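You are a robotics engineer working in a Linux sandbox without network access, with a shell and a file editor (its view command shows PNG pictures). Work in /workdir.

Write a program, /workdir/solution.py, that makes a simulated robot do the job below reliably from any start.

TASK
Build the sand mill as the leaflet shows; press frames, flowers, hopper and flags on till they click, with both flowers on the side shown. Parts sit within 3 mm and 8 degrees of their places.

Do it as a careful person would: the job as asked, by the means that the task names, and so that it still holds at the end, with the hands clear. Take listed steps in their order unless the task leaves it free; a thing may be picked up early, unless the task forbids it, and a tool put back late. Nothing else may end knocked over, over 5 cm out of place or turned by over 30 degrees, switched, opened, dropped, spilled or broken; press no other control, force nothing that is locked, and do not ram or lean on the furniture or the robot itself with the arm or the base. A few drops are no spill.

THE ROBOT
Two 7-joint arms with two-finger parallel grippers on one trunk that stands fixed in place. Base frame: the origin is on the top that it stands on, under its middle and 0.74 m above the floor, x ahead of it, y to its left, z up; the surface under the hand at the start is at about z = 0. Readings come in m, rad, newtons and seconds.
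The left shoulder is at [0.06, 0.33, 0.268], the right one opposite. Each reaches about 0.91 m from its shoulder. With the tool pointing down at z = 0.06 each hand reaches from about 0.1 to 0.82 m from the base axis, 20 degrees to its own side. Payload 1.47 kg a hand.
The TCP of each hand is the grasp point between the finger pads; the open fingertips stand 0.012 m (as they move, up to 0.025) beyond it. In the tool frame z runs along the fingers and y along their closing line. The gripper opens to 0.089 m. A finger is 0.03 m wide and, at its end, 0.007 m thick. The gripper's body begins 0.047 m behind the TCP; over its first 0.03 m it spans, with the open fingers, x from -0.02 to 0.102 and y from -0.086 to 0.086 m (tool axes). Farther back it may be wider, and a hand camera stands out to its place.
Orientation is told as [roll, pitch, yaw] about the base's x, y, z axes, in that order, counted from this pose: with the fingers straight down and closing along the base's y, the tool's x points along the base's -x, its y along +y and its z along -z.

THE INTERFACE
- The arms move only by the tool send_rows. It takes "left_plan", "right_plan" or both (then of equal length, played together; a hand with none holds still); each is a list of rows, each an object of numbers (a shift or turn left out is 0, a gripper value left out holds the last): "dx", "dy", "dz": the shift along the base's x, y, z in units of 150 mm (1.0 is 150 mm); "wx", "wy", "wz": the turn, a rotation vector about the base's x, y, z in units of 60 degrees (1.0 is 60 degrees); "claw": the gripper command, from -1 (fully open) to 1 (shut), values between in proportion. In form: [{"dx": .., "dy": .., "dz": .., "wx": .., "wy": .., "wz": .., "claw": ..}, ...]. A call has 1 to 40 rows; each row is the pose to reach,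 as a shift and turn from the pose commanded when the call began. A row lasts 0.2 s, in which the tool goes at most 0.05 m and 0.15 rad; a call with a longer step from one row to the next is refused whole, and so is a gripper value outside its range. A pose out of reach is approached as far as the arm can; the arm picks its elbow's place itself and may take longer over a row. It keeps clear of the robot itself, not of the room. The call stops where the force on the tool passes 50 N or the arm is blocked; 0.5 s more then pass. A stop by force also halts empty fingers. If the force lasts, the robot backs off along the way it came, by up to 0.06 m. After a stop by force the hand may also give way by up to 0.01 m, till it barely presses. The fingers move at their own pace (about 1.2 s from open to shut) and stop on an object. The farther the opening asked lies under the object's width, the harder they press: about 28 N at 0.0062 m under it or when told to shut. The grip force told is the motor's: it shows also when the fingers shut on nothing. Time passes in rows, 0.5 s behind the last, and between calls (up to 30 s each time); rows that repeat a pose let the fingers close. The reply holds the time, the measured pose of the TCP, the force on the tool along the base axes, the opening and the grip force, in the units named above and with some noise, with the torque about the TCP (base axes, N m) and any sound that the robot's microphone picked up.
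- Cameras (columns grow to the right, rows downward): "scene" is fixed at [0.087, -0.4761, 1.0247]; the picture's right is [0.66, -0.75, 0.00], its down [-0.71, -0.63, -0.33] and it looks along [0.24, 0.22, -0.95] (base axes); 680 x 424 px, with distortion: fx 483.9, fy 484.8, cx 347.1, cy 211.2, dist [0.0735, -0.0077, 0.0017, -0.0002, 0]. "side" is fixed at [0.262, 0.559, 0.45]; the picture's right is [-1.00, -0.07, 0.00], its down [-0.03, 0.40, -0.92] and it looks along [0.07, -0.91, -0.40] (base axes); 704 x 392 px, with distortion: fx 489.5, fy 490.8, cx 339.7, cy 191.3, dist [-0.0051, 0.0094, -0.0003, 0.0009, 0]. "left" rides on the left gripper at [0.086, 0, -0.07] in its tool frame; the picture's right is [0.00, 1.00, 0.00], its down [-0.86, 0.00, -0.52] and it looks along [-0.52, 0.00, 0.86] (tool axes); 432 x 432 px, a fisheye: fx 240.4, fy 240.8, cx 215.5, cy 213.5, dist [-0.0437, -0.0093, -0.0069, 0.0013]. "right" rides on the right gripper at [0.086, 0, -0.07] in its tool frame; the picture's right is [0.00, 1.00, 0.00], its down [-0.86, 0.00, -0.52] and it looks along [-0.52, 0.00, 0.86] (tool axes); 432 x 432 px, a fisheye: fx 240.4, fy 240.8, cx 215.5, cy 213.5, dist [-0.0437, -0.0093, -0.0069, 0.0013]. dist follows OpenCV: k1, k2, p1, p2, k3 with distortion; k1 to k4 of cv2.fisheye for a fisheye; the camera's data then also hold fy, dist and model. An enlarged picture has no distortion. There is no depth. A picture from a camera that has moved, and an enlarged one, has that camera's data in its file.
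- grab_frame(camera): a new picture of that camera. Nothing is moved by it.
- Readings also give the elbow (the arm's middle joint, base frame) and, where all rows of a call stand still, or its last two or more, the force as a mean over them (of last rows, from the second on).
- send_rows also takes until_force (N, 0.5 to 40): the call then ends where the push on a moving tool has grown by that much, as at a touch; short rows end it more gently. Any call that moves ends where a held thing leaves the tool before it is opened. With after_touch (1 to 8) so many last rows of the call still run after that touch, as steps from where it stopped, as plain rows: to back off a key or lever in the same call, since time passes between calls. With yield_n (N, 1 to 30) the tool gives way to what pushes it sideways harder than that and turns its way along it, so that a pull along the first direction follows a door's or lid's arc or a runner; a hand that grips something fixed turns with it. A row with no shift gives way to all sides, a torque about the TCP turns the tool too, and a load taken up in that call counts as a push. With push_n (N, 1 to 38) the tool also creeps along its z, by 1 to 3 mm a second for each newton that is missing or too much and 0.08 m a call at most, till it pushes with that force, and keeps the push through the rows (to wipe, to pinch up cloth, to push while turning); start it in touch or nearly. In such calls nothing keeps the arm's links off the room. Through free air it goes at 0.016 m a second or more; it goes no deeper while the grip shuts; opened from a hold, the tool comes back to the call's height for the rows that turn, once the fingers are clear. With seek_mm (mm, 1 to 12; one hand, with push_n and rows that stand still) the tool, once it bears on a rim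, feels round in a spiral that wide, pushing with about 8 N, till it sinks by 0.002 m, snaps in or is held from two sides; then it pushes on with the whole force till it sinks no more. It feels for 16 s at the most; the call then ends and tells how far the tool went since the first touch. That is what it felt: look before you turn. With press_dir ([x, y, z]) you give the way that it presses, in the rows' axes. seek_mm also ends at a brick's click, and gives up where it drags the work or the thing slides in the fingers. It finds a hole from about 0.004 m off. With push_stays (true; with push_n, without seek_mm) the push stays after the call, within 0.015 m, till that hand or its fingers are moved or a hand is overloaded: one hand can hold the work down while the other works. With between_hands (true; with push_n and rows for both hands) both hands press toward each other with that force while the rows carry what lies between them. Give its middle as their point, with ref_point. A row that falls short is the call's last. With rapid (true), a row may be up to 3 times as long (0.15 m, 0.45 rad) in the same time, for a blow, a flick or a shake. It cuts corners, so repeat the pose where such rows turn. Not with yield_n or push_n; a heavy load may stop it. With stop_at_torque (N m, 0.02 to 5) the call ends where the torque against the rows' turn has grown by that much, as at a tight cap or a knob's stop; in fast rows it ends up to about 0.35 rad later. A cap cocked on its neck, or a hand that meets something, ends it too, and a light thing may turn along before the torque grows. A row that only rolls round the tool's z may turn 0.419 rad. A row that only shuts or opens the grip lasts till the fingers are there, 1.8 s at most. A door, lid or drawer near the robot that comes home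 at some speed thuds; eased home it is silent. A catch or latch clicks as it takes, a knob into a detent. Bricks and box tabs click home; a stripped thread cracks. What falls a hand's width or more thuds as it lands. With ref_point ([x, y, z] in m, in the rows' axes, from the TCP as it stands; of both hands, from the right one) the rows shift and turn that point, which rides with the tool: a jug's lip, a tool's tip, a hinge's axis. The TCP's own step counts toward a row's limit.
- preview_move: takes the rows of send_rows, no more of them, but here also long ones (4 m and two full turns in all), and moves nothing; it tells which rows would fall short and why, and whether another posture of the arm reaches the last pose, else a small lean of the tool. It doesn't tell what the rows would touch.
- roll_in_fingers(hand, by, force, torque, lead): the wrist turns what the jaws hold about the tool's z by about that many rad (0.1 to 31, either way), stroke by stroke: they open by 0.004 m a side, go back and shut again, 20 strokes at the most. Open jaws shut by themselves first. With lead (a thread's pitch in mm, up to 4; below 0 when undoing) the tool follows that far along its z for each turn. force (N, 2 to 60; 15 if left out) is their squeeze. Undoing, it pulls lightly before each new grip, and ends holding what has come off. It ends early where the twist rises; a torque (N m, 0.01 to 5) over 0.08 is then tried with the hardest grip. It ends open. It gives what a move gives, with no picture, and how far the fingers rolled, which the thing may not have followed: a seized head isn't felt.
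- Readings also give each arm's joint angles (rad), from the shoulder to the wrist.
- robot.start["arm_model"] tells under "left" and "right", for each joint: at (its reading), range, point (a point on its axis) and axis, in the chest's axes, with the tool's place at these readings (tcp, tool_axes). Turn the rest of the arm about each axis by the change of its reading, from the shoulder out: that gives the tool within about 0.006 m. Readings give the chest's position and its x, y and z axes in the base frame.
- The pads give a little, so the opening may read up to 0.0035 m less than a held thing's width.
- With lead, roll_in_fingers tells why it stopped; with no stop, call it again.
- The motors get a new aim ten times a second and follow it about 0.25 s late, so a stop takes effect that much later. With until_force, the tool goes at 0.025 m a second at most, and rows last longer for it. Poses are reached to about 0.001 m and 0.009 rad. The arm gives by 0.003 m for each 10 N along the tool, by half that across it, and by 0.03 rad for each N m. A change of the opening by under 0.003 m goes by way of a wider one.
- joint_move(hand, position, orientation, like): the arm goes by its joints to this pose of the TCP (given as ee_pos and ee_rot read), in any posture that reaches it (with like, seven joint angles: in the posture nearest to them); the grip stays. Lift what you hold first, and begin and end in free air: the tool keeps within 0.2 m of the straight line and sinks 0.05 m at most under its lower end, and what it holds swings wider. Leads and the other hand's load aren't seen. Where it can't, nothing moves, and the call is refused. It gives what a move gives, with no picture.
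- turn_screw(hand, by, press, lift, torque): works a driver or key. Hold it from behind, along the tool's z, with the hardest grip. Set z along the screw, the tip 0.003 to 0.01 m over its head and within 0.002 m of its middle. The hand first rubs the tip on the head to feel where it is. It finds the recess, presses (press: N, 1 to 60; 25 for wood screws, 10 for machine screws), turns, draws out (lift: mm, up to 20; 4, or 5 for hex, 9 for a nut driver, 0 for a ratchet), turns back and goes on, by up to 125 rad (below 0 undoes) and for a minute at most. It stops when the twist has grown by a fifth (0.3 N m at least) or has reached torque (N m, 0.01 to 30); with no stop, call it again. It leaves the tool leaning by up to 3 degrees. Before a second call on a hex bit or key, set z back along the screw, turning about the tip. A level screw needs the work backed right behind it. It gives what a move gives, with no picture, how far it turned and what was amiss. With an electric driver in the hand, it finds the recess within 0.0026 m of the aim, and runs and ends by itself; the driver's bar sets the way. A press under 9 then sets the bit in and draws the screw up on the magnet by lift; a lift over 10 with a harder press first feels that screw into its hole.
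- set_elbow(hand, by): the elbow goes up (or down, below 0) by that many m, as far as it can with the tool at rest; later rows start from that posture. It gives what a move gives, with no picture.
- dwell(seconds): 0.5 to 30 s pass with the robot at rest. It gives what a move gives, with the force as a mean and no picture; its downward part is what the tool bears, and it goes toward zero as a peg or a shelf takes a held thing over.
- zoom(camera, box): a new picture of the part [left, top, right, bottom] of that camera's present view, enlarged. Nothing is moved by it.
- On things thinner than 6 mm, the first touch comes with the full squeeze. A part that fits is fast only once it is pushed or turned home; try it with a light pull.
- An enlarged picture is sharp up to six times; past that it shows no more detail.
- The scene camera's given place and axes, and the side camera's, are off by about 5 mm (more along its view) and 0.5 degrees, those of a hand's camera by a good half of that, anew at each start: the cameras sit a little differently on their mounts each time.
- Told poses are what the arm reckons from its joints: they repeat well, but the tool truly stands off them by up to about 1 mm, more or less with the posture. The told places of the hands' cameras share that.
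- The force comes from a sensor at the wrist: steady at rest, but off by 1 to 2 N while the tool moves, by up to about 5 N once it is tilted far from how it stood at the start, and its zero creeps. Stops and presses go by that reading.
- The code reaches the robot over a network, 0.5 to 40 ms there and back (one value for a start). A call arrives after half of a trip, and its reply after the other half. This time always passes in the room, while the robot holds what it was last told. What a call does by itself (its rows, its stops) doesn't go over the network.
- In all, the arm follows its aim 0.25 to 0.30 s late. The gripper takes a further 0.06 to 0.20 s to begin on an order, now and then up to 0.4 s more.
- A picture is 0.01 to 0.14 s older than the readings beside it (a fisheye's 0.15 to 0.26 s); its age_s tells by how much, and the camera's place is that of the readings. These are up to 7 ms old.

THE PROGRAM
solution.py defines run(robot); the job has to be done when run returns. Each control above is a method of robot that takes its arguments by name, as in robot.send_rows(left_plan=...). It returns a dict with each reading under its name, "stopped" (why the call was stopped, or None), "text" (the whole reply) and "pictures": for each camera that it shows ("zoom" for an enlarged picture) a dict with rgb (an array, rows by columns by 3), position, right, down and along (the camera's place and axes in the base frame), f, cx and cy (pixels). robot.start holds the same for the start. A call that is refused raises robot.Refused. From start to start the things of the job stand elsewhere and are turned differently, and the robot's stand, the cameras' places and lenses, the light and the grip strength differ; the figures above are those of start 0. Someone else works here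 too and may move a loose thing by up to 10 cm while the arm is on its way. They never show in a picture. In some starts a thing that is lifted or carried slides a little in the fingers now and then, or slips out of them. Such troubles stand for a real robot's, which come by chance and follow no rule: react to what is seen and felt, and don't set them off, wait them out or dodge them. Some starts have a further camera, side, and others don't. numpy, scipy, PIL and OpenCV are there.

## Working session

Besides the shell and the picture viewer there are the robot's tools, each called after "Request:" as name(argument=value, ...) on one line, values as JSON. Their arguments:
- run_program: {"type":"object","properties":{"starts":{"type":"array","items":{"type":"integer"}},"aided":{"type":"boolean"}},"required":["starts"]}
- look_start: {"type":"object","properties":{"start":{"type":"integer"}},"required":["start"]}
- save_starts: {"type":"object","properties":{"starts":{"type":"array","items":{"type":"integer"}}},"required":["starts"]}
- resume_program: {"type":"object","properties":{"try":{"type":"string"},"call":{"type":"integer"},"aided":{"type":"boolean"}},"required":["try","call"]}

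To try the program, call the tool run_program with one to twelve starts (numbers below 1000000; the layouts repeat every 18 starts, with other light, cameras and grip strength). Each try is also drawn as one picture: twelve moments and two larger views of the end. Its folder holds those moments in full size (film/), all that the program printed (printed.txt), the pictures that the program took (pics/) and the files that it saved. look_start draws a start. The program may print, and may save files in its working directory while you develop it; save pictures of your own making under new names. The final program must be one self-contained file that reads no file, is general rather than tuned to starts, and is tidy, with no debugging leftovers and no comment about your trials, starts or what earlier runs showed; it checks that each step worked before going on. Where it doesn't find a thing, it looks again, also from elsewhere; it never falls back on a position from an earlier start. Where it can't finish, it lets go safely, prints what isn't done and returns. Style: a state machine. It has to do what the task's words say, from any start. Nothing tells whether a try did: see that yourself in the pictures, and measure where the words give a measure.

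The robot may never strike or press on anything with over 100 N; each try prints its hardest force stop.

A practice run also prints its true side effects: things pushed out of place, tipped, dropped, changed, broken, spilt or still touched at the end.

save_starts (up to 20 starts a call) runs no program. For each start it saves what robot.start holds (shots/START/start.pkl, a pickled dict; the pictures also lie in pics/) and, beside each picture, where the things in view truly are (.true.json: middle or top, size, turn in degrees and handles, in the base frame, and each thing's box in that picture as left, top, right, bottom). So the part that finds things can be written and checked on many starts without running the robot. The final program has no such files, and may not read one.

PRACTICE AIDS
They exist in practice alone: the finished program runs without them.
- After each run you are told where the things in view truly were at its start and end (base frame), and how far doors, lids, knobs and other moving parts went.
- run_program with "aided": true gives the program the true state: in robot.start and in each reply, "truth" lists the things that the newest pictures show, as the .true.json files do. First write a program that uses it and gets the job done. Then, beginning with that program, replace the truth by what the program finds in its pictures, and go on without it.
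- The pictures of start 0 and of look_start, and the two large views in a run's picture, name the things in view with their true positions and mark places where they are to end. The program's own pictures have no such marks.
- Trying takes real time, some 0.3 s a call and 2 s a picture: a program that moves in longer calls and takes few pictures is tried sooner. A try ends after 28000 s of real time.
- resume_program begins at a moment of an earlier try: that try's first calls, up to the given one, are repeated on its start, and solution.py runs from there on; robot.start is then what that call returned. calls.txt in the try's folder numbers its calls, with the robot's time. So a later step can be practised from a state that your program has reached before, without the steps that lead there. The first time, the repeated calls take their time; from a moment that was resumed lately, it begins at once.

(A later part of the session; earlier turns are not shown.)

```bash
cd /workdir && wc -l src/*.py && ls x | head -100
```

```text
   101 src/a_geom.py
    93 src/b_mesh.py
   153 src/c_parts.py
   254 src/d_view.py
   195 src/e_arm.py
   185 src/f_hand.py
   226 src/g_find.py
   115 src/h_world.py
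   153 src/i_move.py
    87 src/j_grasp.py
   290 src/k_plan.py
   186 src/l_look.py
   246 src/m_job.py
  2284 total
armmodel.py
cal0.pkl
col.py
core0.py
dev.py
e1.py
e10.py
e2.py
e3.py
e4.py
e5.py
e6.py
e7.py
e8.py
e9.py
g1.py
g2.py
g3.py
g4.py
geo.py
lib.py
man.py
mk.py
mk.sh
models0.py
ov.py
p8.py
pl.py
s1.py
sub.py
sv.py
t10.py
t11.py
t12.py
t13.py
t14.py
t15.py
t4.py
t5.py
t6.py
t7.py
t8.py
t9.py
tr.py
vis0.py
w0.pkl
w1.pkl
w10.pkl
w12.pkl
w13.pkl
w14.pkl
w15.pkl
w2.pkl
w3.pkl
w5.pkl
w7.pkl
w8.pkl
why.py
```

```bash
cd /workdir && cat src/a_geom.py src/b_mesh.py src/c_parts.py
```

```text
import copy
import itertools
import math
import re
from dataclasses import dataclass, replace
from enum import Enum, auto

import cv2
import numpy as np
from scipy import ndimage
from scipy.sparse.csgraph import dijkstra
from scipy.spatial import ConvexHull, Delaunay, cKDTree
from scipy.spatial.transform import Rotation

# ---------------------------------------------------------------------------
# Poses: 4 x 4 matrices, metres and radians
# ---------------------------------------------------------------------------

MM = 0.001
DEG = math.pi / 180
EX, EY, EZ = np.eye(3)
TOOL_DOWN = np.diag([-1.0, 1.0, -1.0, 1.0])
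RANDOM = np.random.default_rng(0)


def norm(v):
    return float(np.linalg.norm(v))


def unit(v):
    v = np.asarray(v, float)
    return v / (np.linalg.norm(v, axis=-1, keepdims=True) + 1e-15)


def pose(place=(0, 0, 0), axes=None):
    T = np.eye(4)
    T[:3, 3] = place
    if axes is not None:
        T[:3, :3] = axes
    return T


def shift(x=0.0, y=0.0, z=0.0):
    return pose((x, y, z))


def turn(vector, about=(0, 0, 0)):
    """The turn by a rotation vector about a point."""
    R = cv2.Rodrigues(np.asarray(vector, float))[0]
    return pose(about - R @ about, R)


def inv(T):
    return pose(-T[:3, :3].T @ T[:3, 3], T[:3, :3].T)


def apply(T, points):
    return np.asarray(points) @ T[:3, :3].T + T[:3, 3]


def rotvec(T):
    return Rotation.from_matrix(T[..., :3, :3]).as_rotvec()


def gap(A, B):
    """Shift and rotation vector that lead from pose A to pose B."""
    return B[:3, 3] - A[:3, 3], rotvec(B[:3, :3] @ A[:3, :3].T)


def moved(T, by=(0, 0, 0), vector=(0, 0, 0)):
    """T shifted, and turned about its own origin, in the outer axes."""
    return pose(T[:3, 3] + by, turn(vector)[:3, :3] @ T[:3, :3])


def line(A, B, step, angle):
    """Even steps from pose A (left out) to pose B."""
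    by, vector = gap(A, B)
    n = max(1, math.ceil(max(norm(by) / step, norm(vector) / angle)))
    return [moved(A, by * i / n, vector * i / n) for i in range(1, n + 1)]


def swing(a, b):
    """The shortest rotation vector that takes direction a to direction b."""
    axis = np.cross(a, b)
    if norm(axis) < 1e-9:
        axis = 1e-9 * unit(np.cross(a, EX if abs(a[0]) < 0.9 else EY))
    return unit(axis) * math.atan2(norm(axis), np.dot(a, b))


def lattice(*axes):
    return np.stack(np.meshgrid(*axes, indexing="ij"), -1)


def heading(v):
    return math.atan2(v[1], v[0])


def wrap(angle):
    return (angle + math.pi) % (2 * math.pi) - math.pi


# ---------------------------------------------------------------------------
# Meshes: triangles that hide things, and edges that pictures are matched to
# ---------------------------------------------------------------------------

@dataclass
class Mesh:
    triangles: np.ndarray   # n x 3 corners
    edges: np.ndarray       # n x (two ends, the normals of the two faces)

    def __add__(self, other):
        return Mesh(np.concatenate([self.triangles, other.triangles]),
                    np.concatenate([self.edges, other.edges]))

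    def at(self, T):
        ends, normals = apply(T, self.edges[:, :2]), self.edges[:, 2:] @ T[:3, :3].T
        return Mesh(apply(T, self.triangles), np.concatenate([ends, normals], 1))

    def copies(self, xs, ys=(0,)):
        return sum((self.at(shift(x, y)) for x in xs for y in ys), NOTHING)


NOTHING = Mesh(np.zeros((0, 3, 3)), np.zeros((0, 4, 3)))


def circle(r, n=24):
    a = np.arange(n) * 2 * math.pi / n
    return r * np.c_[np.cos(a), np.sin(a)]


def oblong(x, y, r=0.0):
    """Outline with half sides x and y and corners of radius r."""
    arcs = np.linspace(0, math.pi / 2, 6) if r else [0]
    return np.array([[sx * (x - r) + r * math.cos(a + k * math.pi / 2),
                      sy * (y - r) + r * math.sin(a + k * math.pi / 2)]
                     for k, (sx, sy) in enumerate([(1, 1), (-1, 1), (-1, -1), (1, -1)]) for a in arcs])


def mirrored(half):
    return np.array(list(half) + [(-x, y) for x, y in reversed(half)], float)


def loft(levels):
    """The solid through outlines (counter-clockwise), each given with its height."""
    rings = np.array([np.c_[outline, np.full(len(outline), z)] for outline, z in levels])
    ahead = np.roll(rings, -1, 1)
    faces = unit(np.cross(ahead[1:] - rings[:-1], rings[1:] - ahead[:-1]))
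    flat = np.broadcast_to(EZ, rings[:1].shape)
    around = np.stack([rings, ahead, np.concatenate([-flat, faces]), np.concatenate([faces, flat])], 2)
    along = np.stack([rings[:-1], rings[1:], np.roll(faces, 1, 1), faces], 2)
    triangles = [np.stack([rings[:-1], ahead[:-1], ahead[1:]], 2).reshape(-1, 3, 3),
                 np.stack([rings[:-1], ahead[1:], rings[1:]], 2).reshape(-1, 3, 3)]
    for ring, order in ((rings[0], -1), (rings[-1], 1)):
        outline = ring[:, :2].astype(np.float32)
        triangles += [t[None, ::order] for t in ring[Delaunay(outline).simplices]
                      if cv2.pointPolygonTest(outline, tuple(t.mean(0)[:2]), False) > 0]
    return Mesh(np.concatenate(triangles), np.concatenate([around.reshape(-1, 4, 3), along.reshape(-1, 4, 3)]))


def prism(outline, low, high):
    return loft([(outline, low), (outline, high)])


def lathe(*profile, n=20):
    return loft([(circle(r, n), z) for r, z in profile])


def slab(outline, half):
    """A plate that stands in the xz plane."""
    return prism(np.asarray(outline, float), -half, half).at(turn(EX * 90 * DEG))


def hole(outline, z, facing=1):
    """The rim of a hole in a level face."""
    ring = np.c_[outline, np.full(len(outline), z)]
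    normal = np.broadcast_to(facing * EZ, ring.shape)
    return Mesh(NOTHING.triangles, np.stack([ring, np.roll(ring, -1, 0), normal, 0 * normal], 1))


def hidden(points, eye, triangles, slack=0.6 * MM):
    """Which of the points lie behind a triangle as seen from the eye."""
    a, b, c = np.moveaxis(triangles - eye, 1, 0)
    sides = np.stack([np.cross(b, a), np.cross(c, b), np.cross(a, c)])
    volume = (sides[0] * c).sum(1)
    sides, volume = sides[:, volume > 1e-13].astype(np.float32), volume[volume > 1e-13].astype(np.float32)
    rays = points - eye
    rays = (rays - slack * unit(rays)).astype(np.float32)
    out = np.zeros(len(points), bool)
    for i in range(0, len(points), 256):
        u, v, w = (rays[i:i + 256] @ side.T for side in sides)
        out[i:i + 256] = ((np.minimum(np.minimum(u, v), w) >= 0) & (u + v + w > volume)).any(1)
    return out


# ---------------------------------------------------------------------------
# The kit's parts, drawn in millimetres. Each part's origin is where it seats.
# ---------------------------------------------------------------------------

def in_metres(mesh):
    return Mesh(mesh.triangles * MM, mesh.edges * np.array([MM, MM, 1, 1])[:, None])


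def base_mesh():
    wall = [(1.1, 0), (0, 10.5), (0.45, 11.55), (1.5, 12), (2.55, 11.55), (3, 10.5), (3.3, 5.5), (3.9, 4.4), (5, 4)]
    tray = loft([(oblong(80 - d, 57.5 - d, 12 - d), z) for d, z in wall])
    slot = prism(oblong(9, 30), 4, 16) + hole(oblong(4.45, 20.45), 16)
    socket = prism(circle(9), 4, 28) + hole(circle(4.3), 28)
    return tray + slot.copies((-30, 30)) + socket.copies((-62, 62), (40,))


def frame_mesh(tenon, notch, top):
    outline = mirrored([(tenon, -10), (tenon, 0), (27.8, 0), (23.8, notch), (27.8, top),
                        (12, top), (3.8, notch + 11.5), (3.8, notch)])
    peg = lathe((2.95, top), (2.95, top + 5.6), (1.8, top + 7.2), n=12)
    return slab(outline, 3.85) + peg.copies((-21, 21))


def wheel_mesh(r):
    discs = prism(circle(r, 32), -19, -17) + prism(circle(r, 32), 17, 19)
    paddles = Mesh(prism(circle(r - 2, 8), -17, 17).triangles, NOTHING.edges)
    short_end = lathe((2, -36), (3, -34.5), (3, -25), (6.5, -25), (6.5, -19), n=16)
    long_end = lathe((6.5, 19), (6.5, 25), (3, 25), (3, 45.5), (2, 47), n=16)
    return discs + paddles + short_end + long_end


def plate_mesh(collar, bore, opening, opening_x):
    mesh = prism(oblong(50, 29), 0, 12) + prism(circle(collar), 12, 16)
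    for z, collar_z, facing in ((12, 16, 1), (0, 0, -1)):
        mesh += hole(circle(bore), collar_z, facing) + hole(opening, z, facing).copies((-opening_x, opening_x))
        mesh += hole(circle(3.65, 12), z, facing).copies((-30, 30), (-21, 21))
    return mesh


def flower_mesh():
    petal = np.linspace(-90 * DEG, 90 * DEG, 9)[:-1]
    outline = np.array([[12.75 * math.cos(b) + 7.3 * math.cos(a + b), 12.75 * math.sin(b) + 7.3 * math.sin(a + b)]
                        for b in np.arange(6) * 60 * DEG for a in petal])
    return prism(circle(7.4), 0, 9) + prism(outline, 9, 14) + prism(circle(9), 14, 15) + hole(circle(6), 15)


def hopper_mesh():
    return lathe((6.8, 0), (7.8, 1.5), (7.8, 9), (13.4, 9), (29.1, 31.2), (29.1, 47), (26.6, 47),
                 (26.6, 35.2), (20.5, 35.2), (4.5, 9), n=32)


def sieve_mesh():
    return prism(circle(25, 32), 0, 3.5) + lathe((6.5, 3.5), (6.5, 26), (5.1, 28), n=16)


def flag_mesh():
    pole = lathe((2, -9), (3, -7.5), (3, 0), (5.6, 0), (5.6, 3), (3.4, 3), (3.4, 72), n=16)
    return pole + slab([(2, 48.5), (25, 58.5), (2, 68.5)], 0.7).at(turn(EZ * 90 * DEG))


def spade_mesh():
    blade = slab(mirrored([(7.8, 58.8), (14.5, 64), (14.5, 87.5), (6, 98)]), 1.9)
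    return lathe((2.8, 0), (3.8, 1.5), (3.8, 58.8), n=16) + blade


def rake_mesh():
    head = prism(oblong(15.9, 1.9), 59.7, 70.2) + prism(oblong(1.8, 1.9), 70.2, 88).copies(np.linspace(-14, 14, 4))
    return lathe((2.8, 0), (3.8, 1.5), (3.8, 59.7), n=16) + head


def spread(points, size):
    """Indices of the points thinned to one for each cube of that size."""
    return np.unique(np.round(points / size).astype(int), axis=0, return_index=True)[1]


class Kind:
    """One kind of part: its colour and shape, how many turns about z leave it alike (0: any)
    and which of its directions may point down when it lies or stands still."""

    def __init__(self, name, colour, mesh, folds, rests, count=1):
        self.name, self.colour, self.folds, self.count = name, colour, folds, count
        self.mesh = in_metres(mesh)
        edges = self.mesh.edges
        pieces = np.maximum(1, np.round(np.linalg.norm(edges[:, 1] - edges[:, 0], axis=1) / (1.8 * MM))).astype(int)
        share = np.concatenate([(np.arange(n) + 0.5) / n for n in pieces])[:, None]
        edges = np.repeat(edges, pieces, 0)
        self.edge_points = edges[:, 0] * (1 - share) + edges[:, 1] * share
        self.edge_ways = np.concatenate([unit(edges[:, 1:2] - edges[:, :1]), edges[:, 2:]], 1)
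        skin = []
        for corners in self.mesh.triangles:
            n = math.ceil(np.linalg.norm(corners - np.roll(corners, 1, 0), axis=1).max() / (2 * MM))
            i, j = np.triu_indices(n + 1)
            skin.append(np.c_[i, j - i, n - j] / n @ corners)
        skin = np.concatenate([self.mesh.triangles.reshape(-1, 3)] + skin)
        self.skin = skin[spread(skin, 3 * MM)]
        self.middle = (skin.min(0) + skin.max(0)) / 2
        self.radius = float(np.linalg.norm(skin - self.middle, axis=1).max())
        hull = ConvexHull(self.mesh.triangles.reshape(-1, 3))
        self.corners = hull.points[hull.vertices]
        self.twins = np.array([turn(EZ * a) for a in np.linspace(0, 2 * math.pi, folds or 24, endpoint=False)])
        self.rests = [turn(swing(unit(down), -EZ)) for down in rests]

    def nearest_twin(self, T, like):
        """Of the poses that look the same as T, the one turned most like another."""
        between = T[:3, :3].T @ like[:3, :3]
        angle = math.atan2(between[1, 0] - between[0, 1], between[0, 0] + between[1, 1])
        if self.folds:
            angle = round(angle * self.folds / (2 * math.pi)) * 2 * math.pi / self.folds
        return T @ turn(EZ * angle)

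    def miss(self, T, goal):
        """By how far and by what angle a pose is off the goal."""
        by, vector = gap(T, self.nearest_twin(goal, T))
        return norm(by), norm(vector)


BASE = Kind("base", "green", base_mesh(), 1, [-EZ])
TALL_FRAME = Kind("blue frame", "blue", frame_mesh(19.8, 36.6, 79.8), 2, [EY, -EZ], count=2)
SHORT_FRAME = Kind("teal frame", "teal", frame_mesh(10.8, 27.8, 61.8), 2, [EY, -EZ], count=2)
BIG_WHEEL = Kind("yellow wheel", "yellow", wheel_mesh(32), 0, [EY, (0, 1, -1.8), (0, 1, 1.1)])
SMALL_WHEEL = Kind("orange wheel", "orange", wheel_mesh(24), 0, [EY, (0, 1, -1.3), (0, 1, 0.8)])
FLOOR = Kind("floor", "white", plate_mesh(16, 13, oblong(4.5, 11.5), 30), 2, [-EZ, EZ, EY])
ROOF = Kind("roof", "purple", plate_mesh(12, 8.6, circle(3.5, 12), 42), 2, [-EZ, EZ, EY])
FLOWER = Kind("flower", "pink", flower_mesh(), 6, [-EZ, EZ, (0, 1, -1.3)], count=2)
HOPPER = Kind("hopper", "red", hopper_mesh(), 0, [-EZ, EZ, (0, 1, -0.72)])
SIEVE = Kind("sieve", "white", sieve_mesh(), 0, [-EZ, (0, 1, 0.82)])
FLAG = Kind("flag", "yellow", flag_mesh(), 1, [(1, 0.12, 0.03), (-1, 0.12, 0.03)], count=2)
SPADE = Kind("spade", "red", spade_mesh(), 2, [EY, -EZ])
RAKE = Kind("rake", "blue", rake_mesh(), 2, [EY, -EZ])
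RACK = Kind("rack", "wood", prism(oblong(36, 98), 0, 16), 2, [-EZ])
STAND = Kind("stand", "wood", prism(oblong(95, 52) - (45, 0), 0, 22) + prism(oblong(24, 24) + (60, 139), 0, 14), 1, [-EZ])
LEAFLET = Kind("leaflet", "white", prism(oblong(1, 210), 9, 307).at(turn(EY * 30 * DEG)), 1, [-EZ])
KIT = [BASE, ROOF, FLOOR, BIG_WHEEL, SMALL_WHEEL, HOPPER, TALL_FRAME, SHORT_FRAME, SIEVE, FLOWER, SPADE, RAKE, FLAG]


@dataclass(eq=False)
class Part:
    kind: Kind
    pose: np.ndarray

    @property
    def piece(self):
        return self.kind, self.pose

    @property
    def skin(self):
        return apply(self.pose, self.kind.skin)

    @property
    def middle(self):
        return apply(self.pose, self.kind.middle)
```

```bash
cd /workdir && cat src/d_view.py src/e_arm.py
```

```text
# ---------------------------------------------------------------------------
# Pictures, and fitting the parts' edges to them
# ---------------------------------------------------------------------------

HUES = {  # from, to (degrees) and least saturation
    "wood": (18, 42, 0.26), "green": (100, 150, 0.25), "teal": (152, 200, 0.27), "blue": (204, 246, 0.27),
    "purple": (252, 296, 0.22), "pink": (312, 347, 0.3), "red": (347, 374, 0.42),
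    "orange": (14, 31, 0.66), "yellow": (39, 64, 0.6)}
COLOURS = ["other", "dark", "white"] + list(HUES)
WOOD = np.array([159.0, 125.0, 86.0])


class Camera:
    """What is learnt about a camera: how it sits off its told place, and its white balance."""

    sigma = (3, 3, 3, 0.35, 0.35, 0.35)

    def __init__(self):
        self.error = np.eye(4)
        self.gains = np.ones(3)

    def nudge(self, change):
        self.error = self.error @ change


class View:
    """A picture with its camera, and the grippers (triangles) and arms (balls) that may hide things in it."""

    def __init__(self, picture, camera, triangles=NOTHING.triangles, balls=np.zeros((0, 4))):
        self.camera, self.triangles, self.balls = camera, triangles, balls
        axes = np.c_[picture["right"], picture["down"], picture["along"]]
        self.told = pose(picture["position"], Rotation.from_matrix(axes).as_matrix())
        self.sigma = (0.3, 0.3, 0.3, 0.06, 0.06, 0.06)
        self.focal = np.array([picture["f"], picture.get("fy", picture["f"])])
        self.centre = np.array([picture["cx"], picture["cy"]])
        self.model, self.dist = picture.get("model"), picture.get("dist")
        self.rgb = np.asarray(picture["rgb"])
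        self.smooth = cv2.GaussianBlur(np.sqrt(self.rgb.astype(np.float32) * 255), (0, 0), 0.8)
        self.size = np.array(self.rgb.shape[1::-1])
        self.gains, self._labels = camera.gains, None

    def copy(self):
        view = copy.copy(self)
        view._labels = self.labels
        return view

    def nudge(self, change):
        self.told = self.told @ change

    @property
    def pose(self):
        return self.told @ self.camera.error

    @property
    def eye(self):
        return self.pose[:3, 3]

    @property
    def labels(self):
        """For each pixel, its index in COLOURS."""
        if self._labels is None:
            rgb = cv2.GaussianBlur(self.rgb.astype(np.float32), (0, 0), 0.7) * np.float32(self.gains / 255)
            h, s, v = cv2.split(cv2.cvtColor(rgb, cv2.COLOR_RGB2HSV))
            labels = np.zeros(h.shape, np.uint8)
            for name, (low, high, least) in HUES.items():
                labels[((h - low) % 360 < high - low) & (s > least)] = COLOURS.index(name)
            beige = (h > 15) & (h < 60) & (s * (1 - h / 60) < 0.13) & (s < 0.4)
            labels[beige] = COLOURS.index("other")
            labels[(s < 0.2 + 0.06 * beige) & (v > 0.55)] = COLOURS.index("white")
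            labels[(h > 43) & (h < 64) & (s > 0.4)] = COLOURS.index("yellow")
            labels[(v < 0.07) | ((v < 0.3) & (s * v < 0.07))] = COLOURS.index("dark")
            self._labels = labels
        return self._labels

    def balance(self):
        """Set the camera's white balance by the table's wood."""
        pixels = self.project(lattice(np.arange(0, 0.42, 0.008), np.arange(-0.46, 0.7, 0.008), [0]))
        u, v = pixels[self.inside(pixels)].astype(int).T
        rgb = cv2.GaussianBlur(self.rgb, (0, 0), 1)[v, u] + 1.0
        tints = rgb / rgb.sum(1, keepdims=True)
        wood = rgb[np.linalg.norm(tints - (0.445, 0.335, 0.22), axis=1) < 0.085]
        if len(wood) > 200:
            self.gains, self._labels = WOOD / np.median(wood, 0), None
            self.camera.gains = self.gains

    def mask(self, colour):
        return self.labels == COLOURS.index(colour)

    def project(self, points, rim=1.04):
        x, y, z = np.moveaxis(apply(inv(self.pose), points), -1, 0)
        if self.model == "fisheye":
            r = np.hypot(x, y) + 1e-12
            angle = np.minimum(np.arctan2(r, z), 1.4)
            scale = angle * np.polyval([*self.dist[::-1], 1], angle ** 2) / r
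            scale = np.where(angle < rim, scale, 100 / r)
            x, y = x * scale, y * scale
        else:
            x, y = x / np.maximum(z, 1e-3), y / np.maximum(z, 1e-3)
            if self.dist is not None:
                k1, k2, p1, p2, k3 = self.dist
                r2 = np.minimum(x * x + y * y, 1.5)
                scale = np.polyval([k3, k2, k1, 1], r2) + 2 * (p1 * y + p2 * x)
                x, y = x * scale + p2 * r2, y * scale + p1 * r2
        return np.stack([x, y], -1) * self.focal + self.centre

    def inside(self, pixels, border=0):
        return ((pixels >= border) & (pixels <= self.size - 1 - border)).all(-1)

    def read(self, image, points, outside=0):
        """The image's values where the points show."""
        pixels = self.project(points)
        u, v = np.moveaxis(np.clip(np.round(pixels), 0, self.size - 1).astype(int), -1, 0)
        return np.where(self.inside(pixels), image[v, u], outside)

    def shows(self, points, triangles=NOTHING.triangles):
        """Which points lie in the picture, hidden neither by the robot nor by the triangles."""
        eye = self.eye
        rays, centres = points - eye, self.balls[:, :3] - eye
        share = np.clip(rays @ centres.T / (rays ** 2).sum(1)[:, None], 0, 1)
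        clear = (np.linalg.norm(share[..., None] * rays[:, None] - centres, axis=2) > self.balls[:, 3]).all(1)
        clear &= self.inside(self.project(points), 4)
        clear[clear] = ~hidden(points[clear], eye, np.concatenate([triangles, self.triangles]))
        return clear

    def silhouette(self, triangles):
        a, b, c = np.moveaxis(triangles - self.eye, 1, 0)
        corners = self.project(triangles[(np.cross(b, a) * c).sum(1) > 0])
        image = np.zeros(self.rgb.shape[:2], np.uint8)
        for t in np.round(corners[(np.abs(corners) < 4000).all((1, 2))] * 16).astype(np.int32):
            cv2.fillConvexPoly(image, t, 1, shift=4)
        return image


class Matches:
    """The visible edge points of some parts in a view, and the picture's edges across each."""

    def __init__(self, view, body, cover, reach):
        eye = view.eye
        rows = []
        for kind, T in body.pieces:
            points, ways = apply(T, kind.edge_points), kind.edge_ways @ T[:3, :3].T
            a, b = np.einsum("nkj,nj->kn", ways[:, 1:], unit(eye - points))
            outline = a * b < 0
            crease = ((ways[:, 1] * ways[:, 2]).sum(1) < 0.6) & (np.maximum(a, b) > 0.1)
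            colour = np.full(len(points), COLOURS.index(kind.colour))
            rows.append(np.c_[points, ways[:, 0], ways[:, 1] + ways[:, 2], outline, colour][outline | crease])
        rows = np.concatenate(rows)
        rows = rows[view.shows(rows[:, :3], cover)]
        self.points = rows[:, :3]
        if len(rows):
            self._search(view, rows[:, 3:6], rows[:, 6:9], rows[:, 9:10] > 0, rows[:, 10:], reach)

    def _search(self, view, tangents, outwards, outline, colour, reach):
        pixels = view.project(self.points)
        slopes = np.stack([view.project(self.points + 1e-5 * a) - pixels for a in np.eye(3)], 2) / 1e-5
        along = unit(np.einsum("nij,nj->ni", slopes, tangents))
        across = along[:, ::-1] * [-1, 1]
        across[np.einsum("ni,nij,nj->n", across, slopes, outwards) < 0] *= -1
        self.slopes = np.einsum("ni,nij->nj", across, slopes)
        self.scale = np.linalg.norm(self.slopes, axis=1)
        span = int(np.clip(2.5 * reach * np.median(self.scale), 4, 40))
        steps = np.arange(-span - 2, span + 3)
        grid = (pixels[:, None] + across[:, None] * steps[:, None]).astype(np.float32)
        profile = sum(cv2.remap(view.smooth, grid + np.float32(side * along[:, None]), None, cv2.INTER_CUBIC,
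                                borderMode=cv2.BORDER_REPLICATE) for side in (-1.5, 0, 1.5)) / 3
        change = np.linalg.norm(profile[:, 2:] - profile[:, :-2], axis=2)
        before, here, after = change[:, :-2], change[:, 1:-1], change[:, 2:]
        peak = (here > before) & (here >= after) & (here > 5)
        own = cv2.remap(view.labels, grid, None, cv2.INTER_NEAREST) == colour
        inner, outer = own[:, :-4] | own[:, 1:-3], own[:, 4:]
        fitting = np.where(outline, inner * (1 - 0.55 * outer), 0.7 * (inner | outer))
        self.offsets = steps[2:-2] + peak * 0.5 * (before - after) / np.minimum(before - 2 * here + after, -1e-6)
        self.weights = peak * here / (here + 15) * np.maximum(fitting, 0.12)

    def pull(self, guess, reach):
        """Where the nearest edges lie (pixels across), how sure each is, and its weight in a fit."""
        width = np.maximum(0.75, reach * self.scale)
        near = self.weights * np.exp(-0.5 * ((self.offsets - guess[:, None]) / width[:, None]) ** 2)
        total = near.sum(1) + 1e-9
        sure = total / (total + 0.08)
        return (near * self.offsets).sum(1) / total, sure, sure / width ** 2 / max(6, len(sure) / 40)

    def jacobian(self, frame):
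        """Pixels across for each shift and turn of the points in that frame."""
        R = frame[:3, :3]
        return np.c_[self.slopes @ R, np.cross(self.points - frame[:3, 3], self.slopes) @ R]


class Body:
    """Pieces (kind, pose) that move as one in a fit.

    sigma tells how far they may be off (mm and degrees) along and about the axes of the frame.
    After a fit, score is the share of their visible edge that the pictures confirm.
    """

    def __init__(self, pieces, sigma, frame=None, only_in=None):
        self.pieces, self.sigma, self.only_in = list(pieces), sigma, only_in
        kind, T = self.pieces[0]
        self.frame = pose(apply(T, kind.middle)) if frame is None else frame
        self.score, self.points = 0.0, 0

    @property
    def pose(self):
        return self.pieces[0][1]

    def nudge(self, change):
        motion = self.frame @ change @ inv(self.frame)
        self.pieces = [(kind, motion @ T) for kind, T in self.pieces]
        self.frame = self.frame @ change


def triangles_of(pieces):
    return np.concatenate([NOTHING.triangles] + [apply(T, kind.mesh.triangles) for kind, T in pieces])


def fit(bodies, views, others=(), reach=2.5 * MM, cameras=()):
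    """Move the bodies (and the cameras' mounts, if given) till their edges lie on those of the views.

    The other pieces only hide things.
    """
    views = {view: view.copy() for view in views}
    pairs = [(body, views[view]) for body in bodies for view in views if body.only_in in (None, view)]
    unknowns = [*bodies, *views.values(), *cameras]
    column = {id(thing): slice(6 * i, 6 * i + 6) for i, thing in enumerate(unknowns)}
    sigma = np.maximum([thing.sigma for thing in unknowns], 1e-3) * np.repeat([MM, DEG], 3)
    stiffness, state = sigma.ravel() ** -2.0, np.zeros(sigma.size)
    for width in np.geomspace(reach, 0.25 * MM, 2 + int(math.log2(reach / (0.25 * MM)))):
        cover = triangles_of([piece for body in bodies for piece in body.pieces] + list(others))
        terms = []
        for body, view in pairs:
            matches = Matches(view, body, cover, width)
            if len(matches.points):
                J = np.zeros((len(matches.points), sigma.size))
                J[:, column[id(body)]] = matches.jacobian(body.frame)
                for thing in (view, view.camera):
                    if id(thing) in column:
                        J[:, column[id(thing)]] = -matches.jacobian(view.pose)
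                terms.append((body, matches, J))
        step = np.zeros(sigma.size)
        for _ in range(8):
            normal, target = np.diag(stiffness), -stiffness * state
            for _, matches, J in terms:
                offsets, _, weights = matches.pull(J @ step, width)
                normal += J.T @ (J * weights[:, None])
                target += J.T @ (weights * offsets)
            step = np.linalg.solve(normal, target)
        state += step
        for thing, change in zip(unknowns, step.reshape(-1, 6)):
            thing.nudge(pose(change[:3]) @ turn(change[3:]))
    for body in bodies:
        sure = np.concatenate([[]] + [m.pull(J @ step, width)[1] for b, m, J in terms if b is body])
        body.score, body.points = sure.sum() / (len(sure) + 4), len(sure)


# ---------------------------------------------------------------------------
# The robot's shape and kinematics
# ---------------------------------------------------------------------------

WIDE_OPEN = 88.8 * MM
# Boxes in mm (x, y and z, each from and to). A finger's count from its pad's tip, the others from the TCP.
FINGER_BOXES = np.array([(-15, 15, 0, 7, -38, 0), (-9, 9, 0, 12, -38, -10), (-15, 15, 3, 19, -54, -38),
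                         (-10, 10, 10, 34, -69, -48)])
PALM_BOXES = np.array([(-22, 22, -53, 53, -77, -47), (-32, 32, -53, 53, -110, -77), (-39, 39, -50, 50, -150, -110),
                       (66, 104, -16, 16, -100, -58), (30, 80, -6, 6, -120, -85)])
JOINT_GIVE = np.array([0.8, 0.8, 1.2, 1.4, 1.4, 1.2, 1.2]) * 1e-3   # rad for each N m
# Balls in the base frame (centre and radius) that hold the stand between the arms.
TRUNK_BALLS = np.array([(0, 0, 0.02, 0.055), (0, 0, 0.06, 0.055), (0, 0, 0.1, 0.045), (0.045, 0, 0.105, 0.04),
                        *((-0.015 - 0.012 * i, 0, 0.14 + 0.04 * i, 0.035) for i in range(16))])


def tip_reach(width):
    """How far the fingertips stand beyond the TCP: their linkage swings on an arc."""
    return math.sqrt((55 * MM) ** 2 - (width / 2 - 8.9 * MM) ** 2) - 30 * MM


def fingers_mesh():
    """The open fingers as the hand's own camera sees them."""
    tip = tip_reach(WIDE_OPEN) / MM
    pads = prism(oblong(15, 3.5), tip - 36, tip).copies((0,), (-49.1, 49.1))
    return pads + prism(oblong(9, 2), tip - 36, tip - 10).copies((0,), (-54.6, 54.6))


FINGERS = Kind("fingers", "dark", fingers_mesh(), 2, [])


def gripper_boxes(width):
    """The gripper at that opening as boxes in the tool frame: n x 3 axes x (from, to)."""
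    finger = FINGER_BOXES.reshape(-1, 3, 2) * MM + np.array([0, width / 2, tip_reach(width)])[:, None]
    other = finger.copy()
    other[:, 1] = -finger[:, 1, ::-1]
    links = np.array([(-10, 10), (-42, 42), (-85, -44)]) * MM + np.outer(EY, (-width / 2, width / 2))
    return np.concatenate([finger, other, [links], PALM_BOXES.reshape(-1, 3, 2) * MM])


def box_corners(boxes):
    return np.array([corner for box in boxes for corner in itertools.product(*box)])


def box_triangles(boxes, margin=0.0):
    return np.concatenate([
        prism(oblong(*(np.ptp(box[:2], axis=1) / 2 + margin)) + box[:2].mean(1), box[2, 0] - margin,
              box[2, 1] + margin).triangles for box in boxes])


def box_balls(boxes, size):
    """Balls that fill the boxes, one for each cell of about that size."""
    balls = []
    for box in boxes:
        cells = np.ceil(np.ptp(box, axis=1) / size - 1e-6).astype(int)
        side = np.ptp(box, axis=1) / cells
        centres = box[:, 0] + (np.indices(cells).reshape(3, -1).T + 0.5) * side
        balls.append(np.c_[centres, np.full(len(centres), 0.42 * norm(side))])
    return np.concatenate(balls)


def box_distance(boxes, points):
    """For each point, the distance to the nearest box (below 0 inside)."""
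    beyond = np.abs(points[:, None] - boxes.mean(2)) - np.ptp(boxes, axis=2) / 2
    return (np.linalg.norm(np.maximum(beyond, 0), axis=2) + np.minimum(beyond.max(2), 0)).min(1)


def balls_at(T, balls):
    """The balls at one pose or at many."""
    centres = balls[:, :3] @ T[..., :3, :3].swapaxes(-1, -2) + T[..., None, :3, 3]
    return np.concatenate([centres, np.broadcast_to(balls[:, 3:], centres[..., :1].shape)], -1)


def ball_gaps(a, b):
    """The gaps between two sets of balls: ... x len(a) x len(b)."""
    p, q = a[..., :3], b[..., :3].swapaxes(-1, -2)
    squares = (p * p).sum(-1, keepdims=True) + (q * q).sum(-2, keepdims=True) - 2 * p @ q
    return np.sqrt(np.abs(squares)) - a[..., None, 3] - b[..., None, :, 3]


class Arm:
    """One arm's kinematics. Postures are arrays of seven angles, and may come many at once."""

    def __init__(self, model, chest):
        self.known = np.array(model["at"])
        self.limits = np.array(model["range"])
        self.points = apply(chest, model["point"])
        self.axes = unit(np.array(model["axis"]) @ chest[:3, :3].T)
        self.tool = chest @ pose(model["tcp"], Rotation.from_matrix(np.array(model["tool_axes"]).T).as_matrix())
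        self.shoulder, self.mirror = self.points[1], np.sign(self.axes[0, 2])
        self._crosses = np.array([np.cross(np.eye(3), axis) for axis in self.axes])
        self._wrap_in_balls()

    def _wrap_in_balls(self):
        shoulder, upper, elbow, wrist, flange = self.points[[1, 2, 3, 5, 6]]
        rise, side, out, across = unit(upper - shoulder), *self.axes[[1, 3, 5]] * self.mirror
        fore = self.axes[4] * np.sign(self.axes[4] @ (wrist - elbow))
        along = self.tool[:3, 2]
        balls = [(0, shoulder * [1, 1, 0] - 0.025 * EZ, 0.07)]
        balls += [(0, shoulder * [1, 1, share], 0.055) for share in np.linspace(0.15, 1, 7)]
        balls += [(1, shoulder + side * d, 0.06) for d in (0.04, 0.08)]
        balls += [(2, shoulder + rise * a + side * d, 0.056) for a, d in ((0.06, 0.075), (0.12, 0.045), (0.18, 0.005))]
        balls += [(3, upper - 0.06 * rise, 0.054), (3, elbow, 0.056), (3, elbow - 0.06 * out, 0.056)]
        balls += [(4, (elbow + wrist - 0.24 * fore) / 2 - 0.06 * out, 0.052), (4, wrist - 0.23 * fore - 0.025 * out, 0.052)]
        balls += [(5, wrist - fore * a - across * d, r) for a, d, r in (
            (0.19, 0, 0.045), (0.145, 0.005, 0.04), (0.1, 0.035, 0.037), (0.05, 0.06, 0.04), (0, 0.055, 0.046))]
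        balls += [(6, wrist, 0.05), (6, (wrist + flange - 0.095 * along) / 2, 0.047)]
        balls += [(6, flange - along * a, 0.046) for a in (0.02, 0.055, 0.09)]
        self.links = np.array([link for link, _, _ in balls])
        self.centres = np.array([[*centre, 1] for _, centre, _ in balls])
        self.radii = np.array([radius for _, _, radius in balls])

    def motions(self, postures):
        """How the foot and each link have moved from the known posture: ... x 8 x 4 x 4."""
        angles = (np.asarray(postures) - self.known)[..., None, None]
        joints = np.zeros(angles.shape[:-2] + (4, 4))
        joints[..., :3, :3] = np.sin(angles) * self._crosses + (1 - np.cos(angles)) * (self._crosses @ self._crosses)
        joints[..., :3, 3] = -np.einsum("...ij,...j->...i", joints[..., :3, :3], self.points)
        joints += np.eye(4)
        chain = [np.broadcast_to(np.eye(4), joints[..., 0, :, :].shape)]
        for i in range(7):
            chain.append(chain[-1] @ joints[..., i, :, :])
        return np.stack(chain, -3)

    def tool_at(self, postures):
        return self.motions(postures)[..., 7, :, :] @ self.tool

    def balls(self, postures):
        centres = np.einsum("...ij,...j->...i", self.motions(postures)[..., self.links, :, :], self.centres)
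        centres[..., 3] = self.radii
        return centres

    def twists(self, links):
        """How the tool shifts and turns with each joint: ... x 7 x 6."""
        joints, tcp = links[..., :7, :3, :], (links[..., 7:, :, :] @ self.tool)[..., :3, 3]
        axes = (joints[..., :3] @ self.axes[..., None])[..., 0]
        points = (joints[..., :3] @ self.points[..., None])[..., 0] + joints[..., 3]
        return np.concatenate([np.cross(axes, tcp - points), axes], -1)

    def give(self, posture, force, lever):
        """The shift and turn by which the tool yields to a force that acts so far from the TCP."""
        links = self.motions(posture)
        J, along = self.twists(links), (links[7] @ self.tool)[:3, 2]
        wrench = np.r_[force, np.cross(lever, force)]
        yielding = J.T @ (JOINT_GIVE * (J @ wrench)) + wrench * np.repeat([0.17 * MM, 0.022], 3)
        return yielding[:3] + 0.11 * MM * along * (along @ force), yielding[3:]

    def solve(self, goals, seeds, elbow_freedom=1.0):
        """Postures near the seeds that reach the goals, and which of them do so within the joints' ranges."""
        q = np.array(seeds, float)
        freedom = np.array([1, 1, elbow_freedom, 1, 1, 1, 1])
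        for _ in range(14):
            links = self.motions(q)
            tools = links[:, 7] @ self.tool
            miss = np.c_[goals[..., :3, 3] - tools[:, :3, 3],
                         0.3 * rotvec(goals[..., :3, :3] @ tools[:, :3, :3].swapaxes(1, 2))]
            if np.abs(miss).max() < 1e-4:
                break
            J = self.twists(links) * np.repeat([1, 0.3], 3) * freedom[:, None]
            step = (J @ np.linalg.solve(J.swapaxes(1, 2) @ J + 1e-4 * np.eye(6), miss[..., None]))[..., 0] * freedom
            q += step / np.maximum(1, np.abs(step).max(1, keepdims=True) / 0.7)
        q[:, ::2] = wrap(q[:, ::2])
        within = ((q > self.limits[:, 0] + 0.1) & (q < self.limits[:, 1] - 0.1)).all(1)
        return q, within & (np.abs(miss).max(1) < 1e-3)

    def follow(self, posture, poses):
        """The postures that rows through these poses lead to, or None if the arm cannot follow them."""
        path = [np.asarray(posture)]
        for T in poses:
            q, good = self.solve(T, path[-1:])
            if not good[0] or np.abs(q[0] - path[-1]).max() > 0.45:
                return None
            path.append(q[0])

    def strain(self, q):
        """How awkward postures are."""
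        spare = np.minimum(q - self.limits[:, 0], self.limits[:, 1] - q)
        straight_wrist = np.maximum(0, 0.45 - np.abs(q[..., 5]))
        return (0.8 * np.abs(q[..., 2]) + 0.25 * np.abs(q[..., 4]) + 0.08 * np.abs(q[..., 6]) + 3 * straight_wrist
                + 3 * np.maximum(0, 0.35 - spare).sum(-1) + 1.5 * np.maximum(0, 1.1 - q[..., 3]))

    def postures(self, goal):
        """The different postures that reach the goal, the easiest first."""
        bearing = heading(goal[:3, 3] - 0.2 * goal[:3, 2] - self.shoulder) * self.mirror
        seeds = np.array([(bearing - 0.7 * elbow, 0, elbow, 2, roll, 1.2, 0)
                          for elbow in (0, -0.7, 0.7) for roll in (0, -1.6, 1.6)])
        left_over = rotvec(self.tool_at(seeds)[:, :3, :3].swapaxes(1, 2) @ goal[:3, :3])[:, 2]
        seeds[:, 6] = left_over * np.sign(self.axes[6] @ self.tool[:3, 2])
        q, good = self.solve(goal, seeds, elbow_freedom=0.15)
        q = q[good]
        q = q[np.argsort(self.strain(q))]
        return [p for i, p in enumerate(q) if not (np.abs(q[:i] - p).max(1, initial=0) < 0.3).any()]
```

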